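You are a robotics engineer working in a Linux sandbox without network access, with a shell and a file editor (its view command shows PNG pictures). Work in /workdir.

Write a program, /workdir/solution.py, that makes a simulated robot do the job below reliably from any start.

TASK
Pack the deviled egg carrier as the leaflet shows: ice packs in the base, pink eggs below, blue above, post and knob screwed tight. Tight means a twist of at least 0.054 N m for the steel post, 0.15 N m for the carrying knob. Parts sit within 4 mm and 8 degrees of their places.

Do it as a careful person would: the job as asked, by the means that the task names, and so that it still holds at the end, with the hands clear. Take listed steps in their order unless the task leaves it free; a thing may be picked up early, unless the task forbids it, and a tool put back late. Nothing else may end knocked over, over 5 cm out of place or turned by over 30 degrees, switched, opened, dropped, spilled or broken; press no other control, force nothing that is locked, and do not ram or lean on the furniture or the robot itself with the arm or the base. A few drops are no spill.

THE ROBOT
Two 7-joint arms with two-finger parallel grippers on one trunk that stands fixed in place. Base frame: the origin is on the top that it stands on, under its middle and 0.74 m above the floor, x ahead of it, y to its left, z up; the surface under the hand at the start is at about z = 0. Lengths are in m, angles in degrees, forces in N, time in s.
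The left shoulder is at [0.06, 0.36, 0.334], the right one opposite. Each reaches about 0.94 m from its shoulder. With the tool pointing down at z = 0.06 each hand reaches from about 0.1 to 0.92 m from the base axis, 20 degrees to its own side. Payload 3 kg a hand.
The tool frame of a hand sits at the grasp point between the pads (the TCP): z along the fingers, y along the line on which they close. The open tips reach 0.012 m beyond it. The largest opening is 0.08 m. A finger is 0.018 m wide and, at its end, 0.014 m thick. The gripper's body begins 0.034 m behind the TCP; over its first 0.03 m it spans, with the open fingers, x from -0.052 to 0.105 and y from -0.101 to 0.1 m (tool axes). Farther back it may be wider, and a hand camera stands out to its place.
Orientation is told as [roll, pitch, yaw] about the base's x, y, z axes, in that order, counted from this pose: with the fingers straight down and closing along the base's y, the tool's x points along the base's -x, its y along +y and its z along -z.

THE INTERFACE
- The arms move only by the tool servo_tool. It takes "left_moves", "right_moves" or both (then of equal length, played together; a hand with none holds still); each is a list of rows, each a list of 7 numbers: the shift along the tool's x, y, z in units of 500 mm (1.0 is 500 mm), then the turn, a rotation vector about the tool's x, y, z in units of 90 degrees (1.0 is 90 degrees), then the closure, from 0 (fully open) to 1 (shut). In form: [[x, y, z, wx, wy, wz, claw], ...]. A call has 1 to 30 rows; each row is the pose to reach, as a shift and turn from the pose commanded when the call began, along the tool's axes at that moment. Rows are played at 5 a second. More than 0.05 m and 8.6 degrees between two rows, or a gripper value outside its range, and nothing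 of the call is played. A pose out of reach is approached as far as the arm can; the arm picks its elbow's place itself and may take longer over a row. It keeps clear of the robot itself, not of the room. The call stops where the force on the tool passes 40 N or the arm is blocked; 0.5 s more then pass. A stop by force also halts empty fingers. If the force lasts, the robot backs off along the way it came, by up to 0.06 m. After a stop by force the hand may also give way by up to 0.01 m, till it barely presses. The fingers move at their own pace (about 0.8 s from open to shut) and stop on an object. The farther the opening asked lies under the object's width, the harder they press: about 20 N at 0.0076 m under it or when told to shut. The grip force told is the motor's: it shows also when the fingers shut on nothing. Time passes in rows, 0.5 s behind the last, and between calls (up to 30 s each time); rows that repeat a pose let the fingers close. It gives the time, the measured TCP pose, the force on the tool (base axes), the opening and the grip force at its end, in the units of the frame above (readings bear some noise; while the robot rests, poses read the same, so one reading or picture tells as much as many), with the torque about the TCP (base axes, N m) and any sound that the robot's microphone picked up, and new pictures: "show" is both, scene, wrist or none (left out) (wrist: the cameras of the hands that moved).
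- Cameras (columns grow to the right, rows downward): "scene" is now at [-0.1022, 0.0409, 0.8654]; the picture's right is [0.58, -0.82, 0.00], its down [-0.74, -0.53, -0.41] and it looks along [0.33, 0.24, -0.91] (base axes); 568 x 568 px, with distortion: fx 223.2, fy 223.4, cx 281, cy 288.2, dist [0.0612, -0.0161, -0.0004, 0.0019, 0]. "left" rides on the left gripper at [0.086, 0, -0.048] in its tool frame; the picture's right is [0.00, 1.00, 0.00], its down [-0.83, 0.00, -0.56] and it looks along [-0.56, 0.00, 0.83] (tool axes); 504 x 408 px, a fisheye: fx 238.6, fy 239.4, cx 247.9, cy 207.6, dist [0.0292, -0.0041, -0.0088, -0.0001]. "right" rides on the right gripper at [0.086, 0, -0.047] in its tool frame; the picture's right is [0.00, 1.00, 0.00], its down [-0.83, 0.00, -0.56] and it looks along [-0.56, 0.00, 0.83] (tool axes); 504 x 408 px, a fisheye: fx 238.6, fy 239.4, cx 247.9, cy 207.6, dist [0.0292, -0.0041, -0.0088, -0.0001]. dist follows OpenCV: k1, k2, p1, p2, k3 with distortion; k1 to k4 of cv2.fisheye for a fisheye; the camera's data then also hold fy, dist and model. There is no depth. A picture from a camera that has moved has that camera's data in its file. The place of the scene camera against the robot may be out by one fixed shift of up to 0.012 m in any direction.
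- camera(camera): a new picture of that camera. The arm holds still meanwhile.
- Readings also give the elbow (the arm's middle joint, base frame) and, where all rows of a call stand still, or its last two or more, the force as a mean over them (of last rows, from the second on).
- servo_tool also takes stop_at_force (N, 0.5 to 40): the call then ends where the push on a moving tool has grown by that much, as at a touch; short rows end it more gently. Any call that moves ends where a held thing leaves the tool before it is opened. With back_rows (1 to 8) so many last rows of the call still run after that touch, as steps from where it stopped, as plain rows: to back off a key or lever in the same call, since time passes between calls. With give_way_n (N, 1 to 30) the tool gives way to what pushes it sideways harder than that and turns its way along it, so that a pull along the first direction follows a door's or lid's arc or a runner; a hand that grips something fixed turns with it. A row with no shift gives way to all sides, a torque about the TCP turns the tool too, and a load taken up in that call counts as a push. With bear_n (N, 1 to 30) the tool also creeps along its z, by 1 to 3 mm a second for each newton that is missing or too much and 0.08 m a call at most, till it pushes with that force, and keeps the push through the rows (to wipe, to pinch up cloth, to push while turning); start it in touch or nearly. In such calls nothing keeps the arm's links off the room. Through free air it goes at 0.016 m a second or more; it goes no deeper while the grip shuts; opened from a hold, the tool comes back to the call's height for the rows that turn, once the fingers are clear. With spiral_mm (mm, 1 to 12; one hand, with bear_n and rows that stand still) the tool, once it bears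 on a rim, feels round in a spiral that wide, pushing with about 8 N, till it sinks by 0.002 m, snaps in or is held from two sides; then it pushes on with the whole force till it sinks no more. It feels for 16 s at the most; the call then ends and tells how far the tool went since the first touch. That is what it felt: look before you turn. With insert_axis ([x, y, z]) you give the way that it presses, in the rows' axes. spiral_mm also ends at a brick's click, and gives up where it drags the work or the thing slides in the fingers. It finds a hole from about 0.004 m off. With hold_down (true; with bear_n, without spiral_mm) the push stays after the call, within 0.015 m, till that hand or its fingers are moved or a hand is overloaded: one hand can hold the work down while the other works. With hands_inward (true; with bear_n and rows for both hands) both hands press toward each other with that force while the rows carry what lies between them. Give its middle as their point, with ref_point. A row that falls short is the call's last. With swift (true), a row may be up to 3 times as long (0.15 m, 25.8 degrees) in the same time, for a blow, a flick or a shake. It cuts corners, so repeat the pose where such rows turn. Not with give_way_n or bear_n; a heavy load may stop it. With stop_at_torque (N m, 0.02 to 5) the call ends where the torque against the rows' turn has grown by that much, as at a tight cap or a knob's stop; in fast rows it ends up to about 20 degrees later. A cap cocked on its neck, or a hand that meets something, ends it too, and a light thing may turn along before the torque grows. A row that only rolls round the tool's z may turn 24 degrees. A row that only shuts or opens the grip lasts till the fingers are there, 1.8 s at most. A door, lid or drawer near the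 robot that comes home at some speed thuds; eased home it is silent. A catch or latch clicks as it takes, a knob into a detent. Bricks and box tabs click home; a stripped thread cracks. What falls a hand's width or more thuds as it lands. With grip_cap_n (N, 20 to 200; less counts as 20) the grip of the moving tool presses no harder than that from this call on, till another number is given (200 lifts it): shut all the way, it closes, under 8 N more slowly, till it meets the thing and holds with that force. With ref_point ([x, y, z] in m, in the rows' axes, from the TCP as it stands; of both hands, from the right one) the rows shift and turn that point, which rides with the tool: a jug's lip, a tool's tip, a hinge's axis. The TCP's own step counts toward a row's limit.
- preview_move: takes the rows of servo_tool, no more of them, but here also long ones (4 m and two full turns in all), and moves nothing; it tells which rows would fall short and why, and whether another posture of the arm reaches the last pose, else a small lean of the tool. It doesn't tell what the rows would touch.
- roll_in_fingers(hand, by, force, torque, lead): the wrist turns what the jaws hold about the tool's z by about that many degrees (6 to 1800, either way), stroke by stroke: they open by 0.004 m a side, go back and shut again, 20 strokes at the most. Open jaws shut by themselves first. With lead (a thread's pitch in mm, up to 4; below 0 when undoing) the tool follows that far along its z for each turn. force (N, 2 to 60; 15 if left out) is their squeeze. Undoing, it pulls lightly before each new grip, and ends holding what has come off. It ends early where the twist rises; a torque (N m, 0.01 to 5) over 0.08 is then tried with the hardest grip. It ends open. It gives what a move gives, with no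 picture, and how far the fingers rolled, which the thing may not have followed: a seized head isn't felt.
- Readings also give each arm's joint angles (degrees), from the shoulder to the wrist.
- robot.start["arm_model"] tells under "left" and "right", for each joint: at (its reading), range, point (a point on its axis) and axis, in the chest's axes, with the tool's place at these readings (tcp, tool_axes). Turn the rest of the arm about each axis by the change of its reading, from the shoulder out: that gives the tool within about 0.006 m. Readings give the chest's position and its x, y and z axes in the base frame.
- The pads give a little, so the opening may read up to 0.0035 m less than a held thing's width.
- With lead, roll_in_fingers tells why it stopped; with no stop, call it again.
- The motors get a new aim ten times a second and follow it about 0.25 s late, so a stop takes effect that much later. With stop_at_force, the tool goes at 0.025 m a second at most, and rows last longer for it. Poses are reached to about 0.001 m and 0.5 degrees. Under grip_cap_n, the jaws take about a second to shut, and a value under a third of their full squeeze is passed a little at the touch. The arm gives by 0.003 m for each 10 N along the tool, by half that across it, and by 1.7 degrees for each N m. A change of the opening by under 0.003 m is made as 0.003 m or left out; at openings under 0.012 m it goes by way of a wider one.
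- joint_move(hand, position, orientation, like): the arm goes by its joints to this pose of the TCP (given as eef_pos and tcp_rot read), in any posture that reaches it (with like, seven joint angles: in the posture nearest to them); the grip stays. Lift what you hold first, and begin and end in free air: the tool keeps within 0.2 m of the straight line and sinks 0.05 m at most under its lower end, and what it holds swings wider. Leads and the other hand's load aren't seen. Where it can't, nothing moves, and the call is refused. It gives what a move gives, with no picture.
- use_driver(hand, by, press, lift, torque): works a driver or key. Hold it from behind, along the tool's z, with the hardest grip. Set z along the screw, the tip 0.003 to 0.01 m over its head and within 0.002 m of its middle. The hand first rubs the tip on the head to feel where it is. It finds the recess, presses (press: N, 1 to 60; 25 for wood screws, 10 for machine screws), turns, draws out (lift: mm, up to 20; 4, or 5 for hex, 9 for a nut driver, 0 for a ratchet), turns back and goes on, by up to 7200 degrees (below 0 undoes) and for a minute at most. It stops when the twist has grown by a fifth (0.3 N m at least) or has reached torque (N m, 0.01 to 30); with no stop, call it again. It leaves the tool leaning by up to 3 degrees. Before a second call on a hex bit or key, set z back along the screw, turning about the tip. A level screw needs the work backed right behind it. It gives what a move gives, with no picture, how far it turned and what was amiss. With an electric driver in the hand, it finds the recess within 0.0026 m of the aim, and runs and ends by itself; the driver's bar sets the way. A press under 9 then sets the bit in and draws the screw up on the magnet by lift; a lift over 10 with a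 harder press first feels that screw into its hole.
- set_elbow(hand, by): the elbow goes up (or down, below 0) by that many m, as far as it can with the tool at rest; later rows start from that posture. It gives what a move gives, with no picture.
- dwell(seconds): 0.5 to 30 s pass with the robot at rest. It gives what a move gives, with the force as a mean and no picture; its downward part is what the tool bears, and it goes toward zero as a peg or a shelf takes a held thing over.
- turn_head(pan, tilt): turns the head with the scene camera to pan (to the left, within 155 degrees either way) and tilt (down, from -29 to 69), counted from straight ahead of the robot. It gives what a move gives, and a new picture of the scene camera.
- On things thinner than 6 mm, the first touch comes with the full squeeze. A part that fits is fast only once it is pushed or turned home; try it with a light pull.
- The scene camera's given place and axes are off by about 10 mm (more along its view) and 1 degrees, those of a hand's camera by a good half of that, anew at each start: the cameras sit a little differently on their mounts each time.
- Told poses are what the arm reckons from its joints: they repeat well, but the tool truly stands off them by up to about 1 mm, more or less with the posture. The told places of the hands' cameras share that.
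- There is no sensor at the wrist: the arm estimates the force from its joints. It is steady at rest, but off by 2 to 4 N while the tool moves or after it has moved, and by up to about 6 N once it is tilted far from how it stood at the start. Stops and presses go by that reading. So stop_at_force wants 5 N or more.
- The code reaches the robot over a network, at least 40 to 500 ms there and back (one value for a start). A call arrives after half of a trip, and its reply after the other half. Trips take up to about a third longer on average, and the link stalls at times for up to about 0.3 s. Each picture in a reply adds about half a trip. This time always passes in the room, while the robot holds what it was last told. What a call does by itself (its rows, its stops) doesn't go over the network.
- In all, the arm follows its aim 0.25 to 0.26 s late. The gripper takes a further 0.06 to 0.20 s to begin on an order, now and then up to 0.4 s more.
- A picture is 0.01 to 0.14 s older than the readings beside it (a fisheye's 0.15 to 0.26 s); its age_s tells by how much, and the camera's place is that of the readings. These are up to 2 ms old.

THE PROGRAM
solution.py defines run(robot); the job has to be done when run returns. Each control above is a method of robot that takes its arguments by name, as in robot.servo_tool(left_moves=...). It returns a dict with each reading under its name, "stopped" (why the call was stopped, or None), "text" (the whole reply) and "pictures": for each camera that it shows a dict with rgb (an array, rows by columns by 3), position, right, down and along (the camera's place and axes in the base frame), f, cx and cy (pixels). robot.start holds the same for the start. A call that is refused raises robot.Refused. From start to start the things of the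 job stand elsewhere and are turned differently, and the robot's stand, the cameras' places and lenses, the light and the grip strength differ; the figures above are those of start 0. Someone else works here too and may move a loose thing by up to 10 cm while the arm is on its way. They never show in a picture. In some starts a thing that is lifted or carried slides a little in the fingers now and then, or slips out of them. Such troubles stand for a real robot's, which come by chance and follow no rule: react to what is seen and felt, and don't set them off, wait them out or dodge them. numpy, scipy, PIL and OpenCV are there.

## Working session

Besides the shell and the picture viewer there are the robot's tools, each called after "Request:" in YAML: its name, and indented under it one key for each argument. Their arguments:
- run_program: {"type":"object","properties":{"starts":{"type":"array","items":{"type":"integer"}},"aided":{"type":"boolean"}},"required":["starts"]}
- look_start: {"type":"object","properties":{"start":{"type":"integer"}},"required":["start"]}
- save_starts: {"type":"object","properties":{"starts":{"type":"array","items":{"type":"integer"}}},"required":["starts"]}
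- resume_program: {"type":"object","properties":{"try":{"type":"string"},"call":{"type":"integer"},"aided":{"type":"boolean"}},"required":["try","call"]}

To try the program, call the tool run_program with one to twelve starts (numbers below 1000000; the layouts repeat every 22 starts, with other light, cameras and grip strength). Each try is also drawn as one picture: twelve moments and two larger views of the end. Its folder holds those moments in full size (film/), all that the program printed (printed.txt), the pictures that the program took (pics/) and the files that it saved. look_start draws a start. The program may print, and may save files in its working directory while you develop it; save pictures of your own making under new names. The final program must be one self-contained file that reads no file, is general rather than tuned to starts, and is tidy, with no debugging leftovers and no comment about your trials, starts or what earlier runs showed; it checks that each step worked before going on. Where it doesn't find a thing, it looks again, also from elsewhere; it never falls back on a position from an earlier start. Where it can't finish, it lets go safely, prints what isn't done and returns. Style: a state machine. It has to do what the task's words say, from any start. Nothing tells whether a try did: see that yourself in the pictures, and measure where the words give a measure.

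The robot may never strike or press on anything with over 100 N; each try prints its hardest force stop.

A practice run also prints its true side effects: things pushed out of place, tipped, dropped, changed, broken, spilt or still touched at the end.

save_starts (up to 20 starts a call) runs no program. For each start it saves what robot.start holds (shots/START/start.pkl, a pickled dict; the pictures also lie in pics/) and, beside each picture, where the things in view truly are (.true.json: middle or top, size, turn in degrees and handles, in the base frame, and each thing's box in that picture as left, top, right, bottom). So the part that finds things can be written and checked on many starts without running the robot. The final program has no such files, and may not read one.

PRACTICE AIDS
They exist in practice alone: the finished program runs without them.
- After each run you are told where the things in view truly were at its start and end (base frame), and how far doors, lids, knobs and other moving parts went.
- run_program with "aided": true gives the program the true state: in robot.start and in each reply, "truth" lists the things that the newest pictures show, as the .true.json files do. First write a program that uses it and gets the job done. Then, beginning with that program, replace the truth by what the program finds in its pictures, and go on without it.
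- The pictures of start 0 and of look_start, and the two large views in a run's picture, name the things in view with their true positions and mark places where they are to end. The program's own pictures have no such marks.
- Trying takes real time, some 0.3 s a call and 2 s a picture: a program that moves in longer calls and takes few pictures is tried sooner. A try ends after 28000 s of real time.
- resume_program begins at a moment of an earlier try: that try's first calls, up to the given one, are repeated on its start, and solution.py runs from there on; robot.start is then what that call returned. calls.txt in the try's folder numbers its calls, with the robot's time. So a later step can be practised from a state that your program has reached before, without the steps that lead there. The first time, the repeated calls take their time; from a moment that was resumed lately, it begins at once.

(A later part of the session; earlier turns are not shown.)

Request:
run_program:
  starts: [1351,1376,1404,1432,1459,1478]

```text
start 1351: the program ran to its end; ended at 1003 s after 491 calls; force stops 0; side effects: none; picture: runs/068_start1351/film.png
truly, at the start (base frame, m): carrier base middle [0.304, 0.137, 0.017], turned -89.0 degrees; ice pack middle [0.41, 0.137, 0.01], turned -94.0 degrees; ice pack middle [0.479, 0.139, 0.01], turned 80.0 degrees; egg tray middle [0.202, -0.037, 0.021], turned -89.0 degrees; pink deviled egg middle [0.139, 0.189, 0.016], turned 159.0 degrees; pink deviled egg middle [0.223, 0.388, 0.026], turned 167.0 degrees; pink deviled egg middle [0.477, 0.37, 0.026], turned 23.0 degrees; pink deviled egg middle [0.443, 0.476, 0.016], turned -89.0 degrees; egg tray middle [0.388, -0.063, 0.021], turned -101.0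 degrees; blue deviled egg middle [0.288, 0.284, 0.026], turned -152.0 degrees; blue deviled egg middle [0.32, 0.499, 0.016], turned 22.0 degrees; blue deviled egg middle [0.385, 0.367, 0.026], turned -87.0 degrees; blue deviled egg middle [0.416, 0.241, 0.02], turned -74.0 degrees; clear cover middle [0.555, -0.29, 0.054], turned -5.0 degrees; steel post middle [0.275, -0.296, 0.066], turned -59.0 degrees; carrying knob middle [0.32, -0.206, 0.017], turned 81.0 degrees
truly, at the end (base frame, m): carrier base middle [0.349, 0.137, 0.017], turned -97.0 degrees; egg tray middle [0.349, 0.137, 0.049], turned -96.0 degrees; pink deviled egg middle [0.308, 0.103, 0.046], turned -96.0 degrees; pink deviled egg middle [0.38, 0.094, 0.046], turned 83.0 degrees; pink deviled egg middle [0.316, 0.18, 0.046], turned -96.0 degrees; egg tray middle [0.349, 0.137, 0.091], turned -96.0 degrees; blue deviled egg middle [0.308, 0.102, 0.088], turned 85.0 degrees; blue deviled egg middle [0.38, 0.094, 0.088], turned 83.0 degrees; blue deviled egg middle [0.389, 0.172, 0.088], turned -95.0 degrees; blue deviled egg middle [0.317, 0.179, 0.088], turned 84.0 degrees; clear cover middle [0.348, 0.137, 0.077], turned 83.0 degrees; carrying knob middle [0.349, 0.137, 0.147], turned -18.0 degrees
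  106 s  ice pack is set down elsewhere
  130 s  ice pack is in place
  158 s  ice pack is set down elsewhere
  182 s  ice pack is in place
  212 s  blue egg is set down elsewhere
  239 s  base is set down elsewhere
  300 s  lower tray is in place
  332 s  pink egg is in place
  355 s  pink egg is in place
  386 s  pink egg is in place
  423 s  pink egg is in place
  454 s  post is in place
  567 s  post is tight
  601 s  upper tray is in place
  631 s  blue egg is in place
  655 s  blue egg is in place
  689 s  blue egg is in place
  718 s  blue egg is in place
  765 s  cover is in place
  798 s  knob is in place
  990 s  knob is tight
 1003 s  the carrier is packed

start 1376: the program ran to its end; ended at 1157 s after 545 calls; force stops 0; side effects: none; picture: runs/068_start1376/film.png
truly, at the start (base frame, m): carrier base middle [0.267, 0.34, 0.017], turned -10.0 degrees; ice pack middle [0.386, 0.341, 0.01], turned -95.0 degrees; ice pack middle [0.476, 0.326, 0.01], turned -91.0 degrees; egg tray middle [0.281, 0.119, 0.021], turned -95.0 degrees; pink deviled egg middle [0.142, 0.575, 0.016], turned 114.0 degrees; pink deviled egg middle [0.275, 0.578, 0.026], turned -16.0 degrees; pink deviled egg middle [0.385, 0.493, 0.026], turned -87.0 degrees; pink deviled egg middle [0.458, 0.66, 0.016], turned -172.0 degrees; egg tray middle [0.435, 0.165, 0.021], turned -90.0 degrees; blue deviled egg middle [0.276, 0.709, 0.016], turned -154.0 degrees; blue deviled egg middle [0.14, 0.492, 0.016], turned 39.0 degrees; blue deviled egg middle [0.358, 0.675, 0.016], turned 25.0 degrees; blue deviled egg middle [0.474, 0.439, 0.018], turned -162.0 degrees; clear cover middle [0.497, -0.035, 0.054], turned 39.0 degrees; steel post middle [0.234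, -0.078, 0.066], turned -85.0 degrees; carrying knob middle [0.125, 0.114, 0.017], turned 78.0 degrees
truly, at the end (base frame, m): carrier base middle [0.399, 0.319, 0.017], turned 177.0 degrees; egg tray middle [0.4, 0.319, 0.049], turned 178.0 degrees; pink deviled egg middle [0.36, 0.284, 0.046], turned -2.0 degrees; pink deviled egg middle [0.438, 0.281, 0.046], turned -180.0 degrees; egg tray middle [0.4, 0.319, 0.091], turned -3.0 degrees; blue deviled egg middle [0.437, 0.282, 0.088], turned -3.0 degrees; blue deviled egg middle [0.36, 0.284, 0.088], turned 177.0 degrees; blue deviled egg middle [0.441, 0.353, 0.088], turned -4.0 degrees; blue deviled egg middle [0.362, 0.356, 0.088], turned -3.0 degrees; clear cover middle [0.399, 0.319, 0.077], turned -2.0 degrees; carrying knob middle [0.399, 0.319, 0.147], turned -27.0 degrees
  126 s  ice pack is in place
  165 s  ice pack is set down elsewhere
  213 s  ice pack is in place
  251 s  blue egg is set down elsewhere
  281 s  base is set down elsewhere
  352 s  lower tray is in place
  383 s  pink egg is in place
  411 s  pink egg is in place
  436 s  pink egg is in place
  441 s  trouble in take: the pink egg is not where it was
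  528 s  pink egg is in place
  554 s  post is in place
  671 s  post is tight
  709 s  upper tray is in place
  736 s  blue egg is in place
  768 s  blue egg is in place
  798 s  blue egg is in place
  832 s  blue egg is set down elsewhere
  864 s  blue egg is in place
  915 s  cover is in place
  946 s  knob is in place
 1141 s  knob is tight
 1157 s  the carrier is packed

start 1404: the program ran to its end; ended at 1040 s after 499 calls; force stops 0; side effects: none; picture: runs/068_start1404/film.png
truly, at the start (base frame, m): carrier base middle [0.297, 0.145, 0.017], turned -90.0 degrees; ice pack middle [0.407, 0.128, 0.01], turned -86.0 degrees; ice pack middle [0.476, 0.16, 0.01], turned -97.0 degrees; egg tray middle [0.287, -0.019, 0.021], turned -91.0 degrees; pink deviled egg middle [0.414, 0.466, 0.016], turned 43.0 degrees; pink deviled egg middle [0.322, 0.285, 0.026], turned -107.0 degrees; pink deviled egg middle [0.202, 0.267, 0.026], turned -174.0 degrees; pink deviled egg middle [0.23, 0.478, 0.016], turned -80.0 degrees; egg tray middle [0.435, -0.035, 0.021], turned -90.0 degrees; blue deviled egg middle [0.156, 0.115, 0.016], turned -62.0 degrees; blue deviled egg middle [0.299, 0.36, 0.026], turned -102.0 degrees; blue deviled egg middle [0.529, 0.466, 0.016], turned 138.0 degrees; blue deviled egg middle [0.15, 0.199, 0.016], turned -3.0 degrees; clear cover middle [0.503, -0.257, 0.054], turned 87.0 degrees; steel post middle [0.195, -0.267, 0.066], turned -83.0 degrees; carrying knob middle [0.325, -0.229, 0.017], turned 109.0 degrees
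truly, at the end (base frame, m): carrier base middle [0.363, 0.146, 0.017], turned -93.0 degrees; egg tray middle [0.363, 0.146, 0.049], turned -93.0 degrees; pink deviled egg middle [0.329, 0.186, 0.046], turned -91.0 degrees; pink deviled egg middle [0.326, 0.109, 0.046], turned 88.0 degrees; pink deviled egg middle [0.396, 0.106, 0.046], turned -92.0 degrees; egg tray middle [0.363, 0.146, 0.091], turned -94.0 degrees; blue deviled egg middle [0.33, 0.187, 0.088], turned -93.0 degrees; blue deviled egg middle [0.325, 0.109, 0.088], turned -93.0 degrees; blue deviled egg middle [0.401, 0.183, 0.088], turned 87.0 degrees; blue deviled egg middle [0.397, 0.105, 0.088], turned -92.0 degrees; clear cover middle [0.362, 0.146, 0.077], turned 86.0 degrees; carrying knob middle [0.363, 0.146, 0.147], turned 39.0 degrees
  114 s  ice pack is in place
  141 s  ice pack is set down elsewhere
  173 s  ice pack is in place
  193 s  base is set down elsewhere
  266 s  lower tray is in place
  299 s  pink egg is in place
  334 s  pink egg is in place
  360 s  pink egg is in place
  386 s  pink egg is in place
  415 s  post is in place
  530 s  post is tight
  567 s  upper tray is in place
  596 s  blue egg is in place
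  626 s  blue egg is in place
  661 s  blue egg is in place
  689 s  blue egg is in place
  718 s  trouble in put: the right arm was stopped on its way: stopped (right hand): the held thing left the tool; the commanded pose is now the measured one
  718 s  trouble in recover: the cover has slipped out of the fingers
  802 s  cover is in place
  835 s  knob is in place
 1026 s  knob is tight
 1040 s  the carrier is packed

start 1432: the program ran to its end; ended at 1367 s after 583 calls; force stops 0; side effects: none; picture: runs/068_start1432/film.png
truly, at the start (base frame, m): carrier base middle [0.301, 0.44, 0.017], turned -91.0 degrees; ice pack middle [0.419, 0.423, 0.01], turned -95.0 degrees; ice pack middle [0.472, 0.421, 0.01], turned -91.0 degrees; egg tray middle [0.262, 0.26, 0.021], turned -77.0 degrees; pink deviled egg middle [0.162, 0.439, 0.016], turned 90.0 degrees; pink deviled egg middle [0.173, 0.528, 0.016], turned 75.0 degrees; pink deviled egg middle [0.521, 0.769, 0.016], turned 178.0 degrees; pink deviled egg middle [0.468, 0.667, 0.026], turned -164.0 degrees; egg tray middle [0.421, 0.267, 0.021], turned -90.0 degrees; blue deviled egg middle [0.087, 0.586, 0.016], turned -25.0 degrees; blue deviled egg middle [0.244, 0.655, 0.026], turned -43.0 degrees; blue deviled egg middle [0.294, 0.787, 0.016], turned -104.0 degrees; blue deviled egg middle [0.392, 0.572, 0.026], turned 45.0 degrees; clear cover middle [0.467, 0.051, 0.054], turned 119.0 degrees; steel post middle [0.245, 0.06, 0.066], turned -76.0 degrees; carrying knob middle [0.118, 0.176, 0.017], turned 164.0 degrees
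truly, at the end (base frame, m): carrier base middle [0.409, 0.451, 0.017], turned -94.0 degrees; egg tray middle [0.41, 0.451, 0.091], turned -94.0 degrees; pink deviled egg middle [0.442, 0.41, 0.046], turned 87.0 degrees; pink deviled egg middle [0.371, 0.415, 0.046], turned 86.0 degrees; pink deviled egg middle [0.448, 0.487, 0.046], turned 86.0 degrees; egg tray middle [0.409, 0.451, 0.049], turned -94.0 degrees; blue deviled egg middle [0.444, 0.409, 0.088], turned -94.0 degrees; blue deviled egg middle [0.449, 0.487, 0.088], turned -94.0 degrees; blue deviled egg middle [0.377, 0.492, 0.088], turned -93.0 degrees; blue deviled egg middle [0.371, 0.415, 0.088], turned -92.0 degrees; clear cover middle [0.41, 0.451, 0.077], turned 86.0 degrees; carrying knob middle [0.409, 0.451, 0.147], turned 144.0 degrees
  122 s  trouble in take: the ice pack has slipped out of the fingers
  236 s  ice pack is in place
  270 s  ice pack is set down elsewhere
  310 s  ice pack is in place
  335 s  base is set down elsewhere
  416 s  lower tray is in place
  447 s  pink egg is in place
  478 s  pink egg is in place
  509 s  pink egg is in place
  541 s  pink egg is set down elsewhere
  570 s  pink egg is in place
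  600 s  post is in place
  724 s  post is tight
  768 s  upper tray is in place
  799 s  blue egg is in place
  828 s  blue egg is in place
  860 s  blue egg is in place
  896 s  blue egg is in place
  962 s  trouble in put: the cover stays on the rim of the base
 1084 s  cover is in place
 1114 s  knob is set down elsewhere
 1146 s  knob is in place
 1349 s  knob is tight
 1367 s  the carrier is packed

start 1459: the program ran to its end; ended at 1177 s after 569 calls; force stops 0; side effects: none; picture: runs/068_start1459/film.png
truly, at the start (base frame, m): carrier base middle [0.297, 0.145, 0.017], turned -90.0 degrees; ice pack middle [0.136, 0.121, 0.01], turned 32.0 degrees; ice pack middle [0.475, 0.148, 0.01], turned -88.0 degrees; egg tray middle [0.27, -0.036, 0.021], turned -86.0 degrees; pink deviled egg middle [0.411, 0.097, 0.016], turned 150.0 degrees; pink deviled egg middle [0.418, 0.242, 0.019], turned 6.0 degrees; pink deviled egg middle [0.311, 0.497, 0.016], turned -133.0 degrees; pink deviled egg middle [0.423, 0.519, 0.016], turned -119.0 degrees; egg tray middle [0.434, -0.041, 0.021], turned -83.0 degrees; blue deviled egg middle [0.153, 0.248, 0.016], turned 28.0 degrees; blue deviled egg middle [0.293, 0.307, 0.026], turned -98.0 degrees; blue deviled egg middle [0.414, 0.383, 0.026], turned 115.0 degrees; blue deviled egg middle [0.235, 0.401, 0.026], turned -61.0 degrees; clear cover middle [0.403, -0.255, 0.054], turned -176.0 degrees; steel post middle [0.263, -0.17, 0.066], turned -89.0 degrees; carrying knob middle [0.154, -0.162, 0.017], turned 121.0 degrees
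truly, at the end (base frame, m): carrier base middle [0.296, 0.138, 0.017], turned -92.0 degrees; egg tray middle [0.295, 0.138, 0.049], turned -92.0 degrees; pink deviled egg middle [0.26, 0.178, 0.047], turned 89.0 degrees; pink deviled egg middle [0.333, 0.175, 0.047], turned 88.0 degrees; pink deviled egg middle [0.331, 0.098, 0.047], turned 88.0 degrees; pink deviled egg middle [0.258, 0.101, 0.047], turned 88.0 degrees; egg tray middle [0.296, 0.137, 0.091], turned -92.0 degrees; blue deviled egg middle [0.26, 0.177, 0.089], turned 89.0 degrees; blue deviled egg middle [0.258, 0.1, 0.089], turned 87.0 degrees; blue deviled egg middle [0.333, 0.175, 0.089], turned 89.0 degrees; blue deviled egg middle [0.33, 0.098, 0.089], turned -92.0 degrees; clear cover middle [0.295, 0.137, 0.077], turned -92.0 degrees; steel post middle [0.296, 0.138, 0.082], turned -61.0 degrees; carrying knob middle [0.167, -0.149, 0.017], turned 45.0 degrees; wooden block middle [0.263, -0.17, 0.017], turned -89.0 degrees; yellow dye cup middle [0.262, -0.38, 0.038], turned -90.0 degrees
  138 s  ice pack is in place
  170 s  ice pack is set down elsewhere
  203 s  ice pack is in place
  234 s  pink egg is set down elsewhere
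  248 s  trouble in take: the fingers did not get down to the grip
  292 s  blue egg is set down elsewhere
  380 s  lower tray is in place
  413 s  pink egg is in place
  442 s  pink egg is in place
  478 s  pink egg is in place
  518 s  pink egg is in place
  551 s  post is in place
  671 s  post is tight
  712 s  upper tray is in place
  750 s  blue egg is in place
  785 s  blue egg is in place
  830 s  blue egg is in place
  868 s  blue egg is in place
  903 s  trouble in put: the right arm was stopped on its way: stopped (right hand): the held thing left the tool; the commanded pose is now the measured one
  903 s  trouble in recover: the cover has slipped out of the fingers
 1008 s  cover is in place
 1030 s  trouble in put: the left arm was stopped on its way: stopped (left hand): the held thing left the tool; the commanded pose is now the measured one
 1030 s  trouble in recover: the knob has slipped out of the fingers
 1158 s  knob is turned over
 1158 s  trouble in survey: the right arm finds no free way
 1163 s  trouble in take: the right arm finds no free way
 1167 s  trouble in survey: the right arm finds no free way
 1170 s  trouble in take: the right arm finds no free way
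 1174 s  trouble in survey: the right arm finds no free way
 1174 s  not done: knob
 1177 s  trouble in give_up: the right arm finds no free way

start 1478: the program ran to its end; ended at 955 s after 467 calls; force stops 0; side effects: none; picture: runs/068_start1478/film.png
truly, at the start (base frame, m): carrier base middle [0.299, 0.429, 0.017], turned -89.0 degrees; ice pack middle [0.416, 0.44, 0.01], turned -94.0 degrees; ice pack middle [0.485, 0.416, 0.01], turned -93.0 degrees; egg tray middle [0.28, 0.229, 0.021], turned -84.0 degrees; pink deviled egg middle [0.158, 0.643, 0.019], turned -118.0 degrees; pink deviled egg middle [0.082, 0.666, 0.016], turned 28.0 degrees; pink deviled egg middle [0.339, 0.574, 0.026], turned -88.0 degrees; pink deviled egg middle [0.376, 0.782, 0.016], turned -124.0 degrees; egg tray middle [0.435, 0.265, 0.021], turned -90.0 degrees; blue deviled egg middle [0.176, 0.549, 0.026], turned -33.0 degrees; blue deviled egg middle [0.265, 0.781, 0.016], turned 58.0 degrees; blue deviled egg middle [0.39, 0.663, 0.026], turned -40.0 degrees; blue deviled egg middle [0.405, 0.572, 0.026], turned -95.0 degrees; clear cover middle [0.514, 0.027, 0.054], turned -159.0 degrees; steel post middle [0.177, 0.043, 0.066], turned -119.0 degrees; carrying knob middle [0.167, 0.208, 0.017], turned -66.0 degrees
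truly, at the end (base frame, m): carrier base middle [0.41, 0.452, 0.017], turned -92.0 degrees; egg tray middle [0.41, 0.451, 0.091], turned -92.0 degrees; pink deviled egg middle [0.446, 0.413, 0.046], turned 92.0 degrees; pink deviled egg middle [0.375, 0.414, 0.046], turned 88.0 degrees; pink deviled egg middle [0.448, 0.49, 0.046], turned -91.0 degrees; egg tray middle [0.411, 0.452, 0.049], turned -91.0 degrees; blue deviled egg middle [0.445, 0.411, 0.088], turned -89.0 degrees; blue deviled egg middle [0.375, 0.491, 0.088], turned 88.0 degrees; blue deviled egg middle [0.447, 0.489, 0.088], turned -92.0 degrees; blue deviled egg middle [0.373, 0.413, 0.088], turned 89.0 degrees; clear cover middle [0.41, 0.451, 0.077], turned -92.0 degrees; carrying knob middle [0.41, 0.452, 0.147], turned 173.0 degrees
  128 s  ice pack is in place
  156 s  ice pack is set down elsewhere
  184 s  ice pack is in place
  204 s  base is set down elsewhere
  267 s  lower tray is in place
  294 s  pink egg is in place
  316 s  pink egg is in place
  342 s  pink egg is in place
  366 s  pink egg is in place
  391 s  post is in place
  506 s  post is tight
  541 s  upper tray is in place
  566 s  blue egg is in place
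  591 s  blue egg is in place
  617 s  blue egg is in place
  643 s  blue egg is in place
  689 s  cover is in place
  716 s  knob is set down elsewhere
  746 s  knob is in place
  940 s  knob is tight
  955 s  the carrier is packed
```

```bash
cd /workdir; cmp solution.py dev/final_v4.py && echo "solution.py = tested v4"; awk '$2>1005' runs/068_start1459/calls.txt | tr '\n' ';'; echo; ls runs/068_start1459/pics | grep png | tail -22 | tr '\n' ' '
```

```text
solution.py = tested v4
484 1005.3 s servo_tool;485 1006.8 s servo_tool;486 1008.1 s joint_move;487 1012.0 s joint_move;488 1014.3 s joint_move;489 1015.6 s servo_tool;490 1017.6 s joint_move;491 1019.6 s joint_move;492 1020.0 s camera;493 1021.5 s joint_move;494 1024.2 s servo_tool;495 1025.5 s servo_tool;496 1027.4 s servo_tool;497 1030.4 s joint_move;498 1033.1 s joint_move;499 1035.2 s joint_move;500 1037.8 s joint_move;501 1038.2 s camera;502 1041.5 s joint_move;503 1041.9 s camera;504 1046.1 s joint_move;505 1046.5 s camera;506 1050.4 s joint_move;507 1051.8 s joint_move;508 1052.2 s camera;509 1055.6 s joint_move;510 1056.0 s camera;511 1059.2 s joint_move;512 1059.7 s camera;513 1062.8 s joint_move;514 1065.3 s joint_move;515 1065.7 s camera;516 1068.0 s joint_move;517 1068.4 s camera;518 1071.5 s joint_move;519 1071.9 s camera;520 1075.2 s joint_move;521 1075.6 s camera;522 1079.2 s joint_move;523 1079.6 s camera;524 1082.2 s joint_move;525 1082.6 s camera;526 1092.3 s joint_move;527 1094.0 s servo_tool;528 1096.1 s joint_move;529 1098.1 s joint_move;530 1098.5 s camera;531 1104.5 s joint_move;532 1104.9 s camera;533 1107.3 s joint_move;534 1109.6 s joint_move;535 1110.0 s camera;536 1112.2 s joint_move;537 1114.2 s joint_move;538 1116.5 s joint_move;539 1117.0 s camera;540 1123.0 s joint_move;541 1125.7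 s joint_move;542 1127.0 s servo_tool;543 1129.9 s joint_move;544 1132.0 s joint_move;545 1133.9 s joint_move;546 1135.7 s joint_move;547 1137.3 s joint_move;548 1140.0 s servo_tool;549 1142.0 s servo_tool;550 1143.7 s servo_tool;551 1145.2 s joint_move;552 1147.0 s joint_move;553 1147.4 s camera;554 1149.0 s servo_tool;555 1152.2 s servo_tool;556 1153.9 s servo_tool;557 1155.2 s servo_tool;558 1156.8 s servo_tool;559 1158.3 s joint_move;560 1160.5 s servo_tool;561 1163.0 s servo_tool;562 1165.5 s servo_tool;563 1167.3 s servo_tool;564 1169.2 s servo_tool;565 1170.3 s servo_tool;566 1173.0 s servo_tool;567 1174.0 s servo_tool;568 1175.8 s servo_tool;569 1176.9 s servo_tool;
518_right.png 520_right.png 523_right.png 531_right.png 545_left.png 555_left.png 557_left.png 559_left.png 562_left.png 564_left.png 566_left.png 569_right.png 571_right.png 573_right.png 575_right.png 577_right.png 579_right.png 585_left.png 587_left.png 590_left.png 594_left.png 608_right.png 
```

View /workdir/runs/068_start1459/film.png

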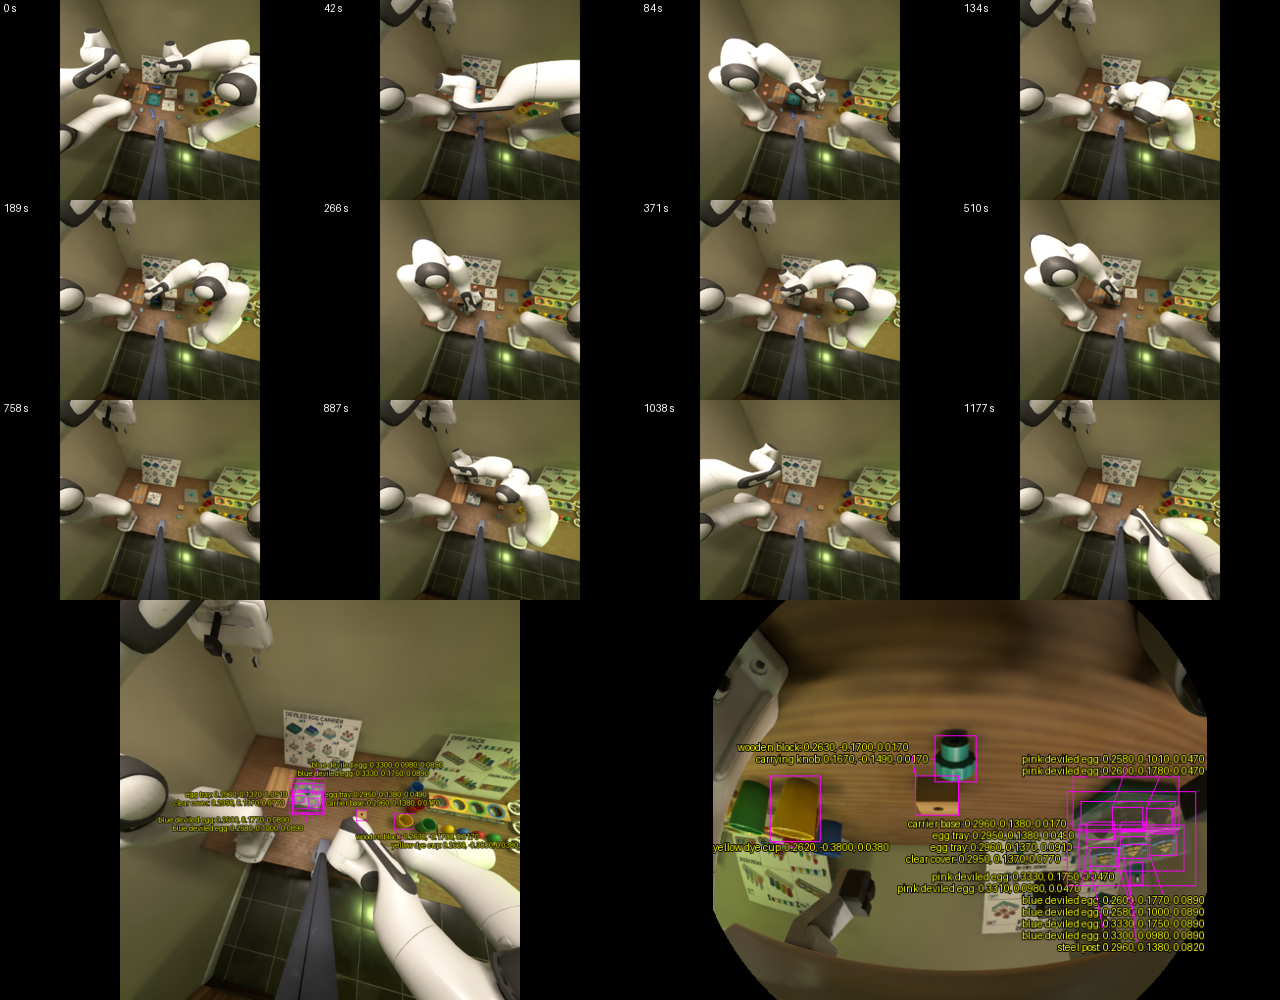

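View /workdir/runs/068_start1404/film.png

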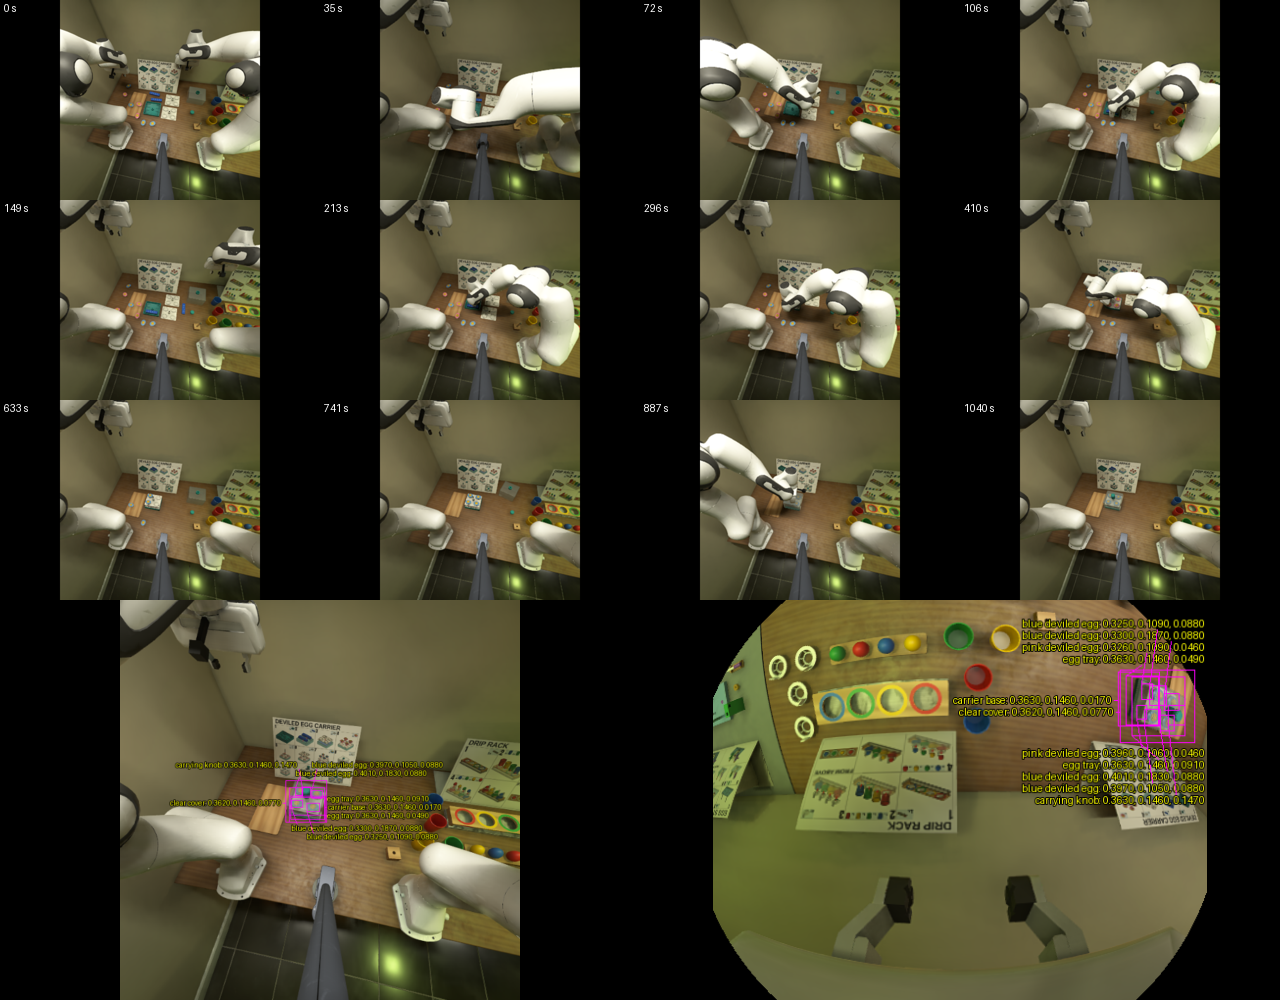

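```bash
cd /workdir && cmp solution.py dev/final_v4.py && echo identical && python3 -c "import ast;ast.parse(open('solution.py').read());print('parses')" && wc -l solution.py
```

```text
identical
parses
2599 solution.py
```

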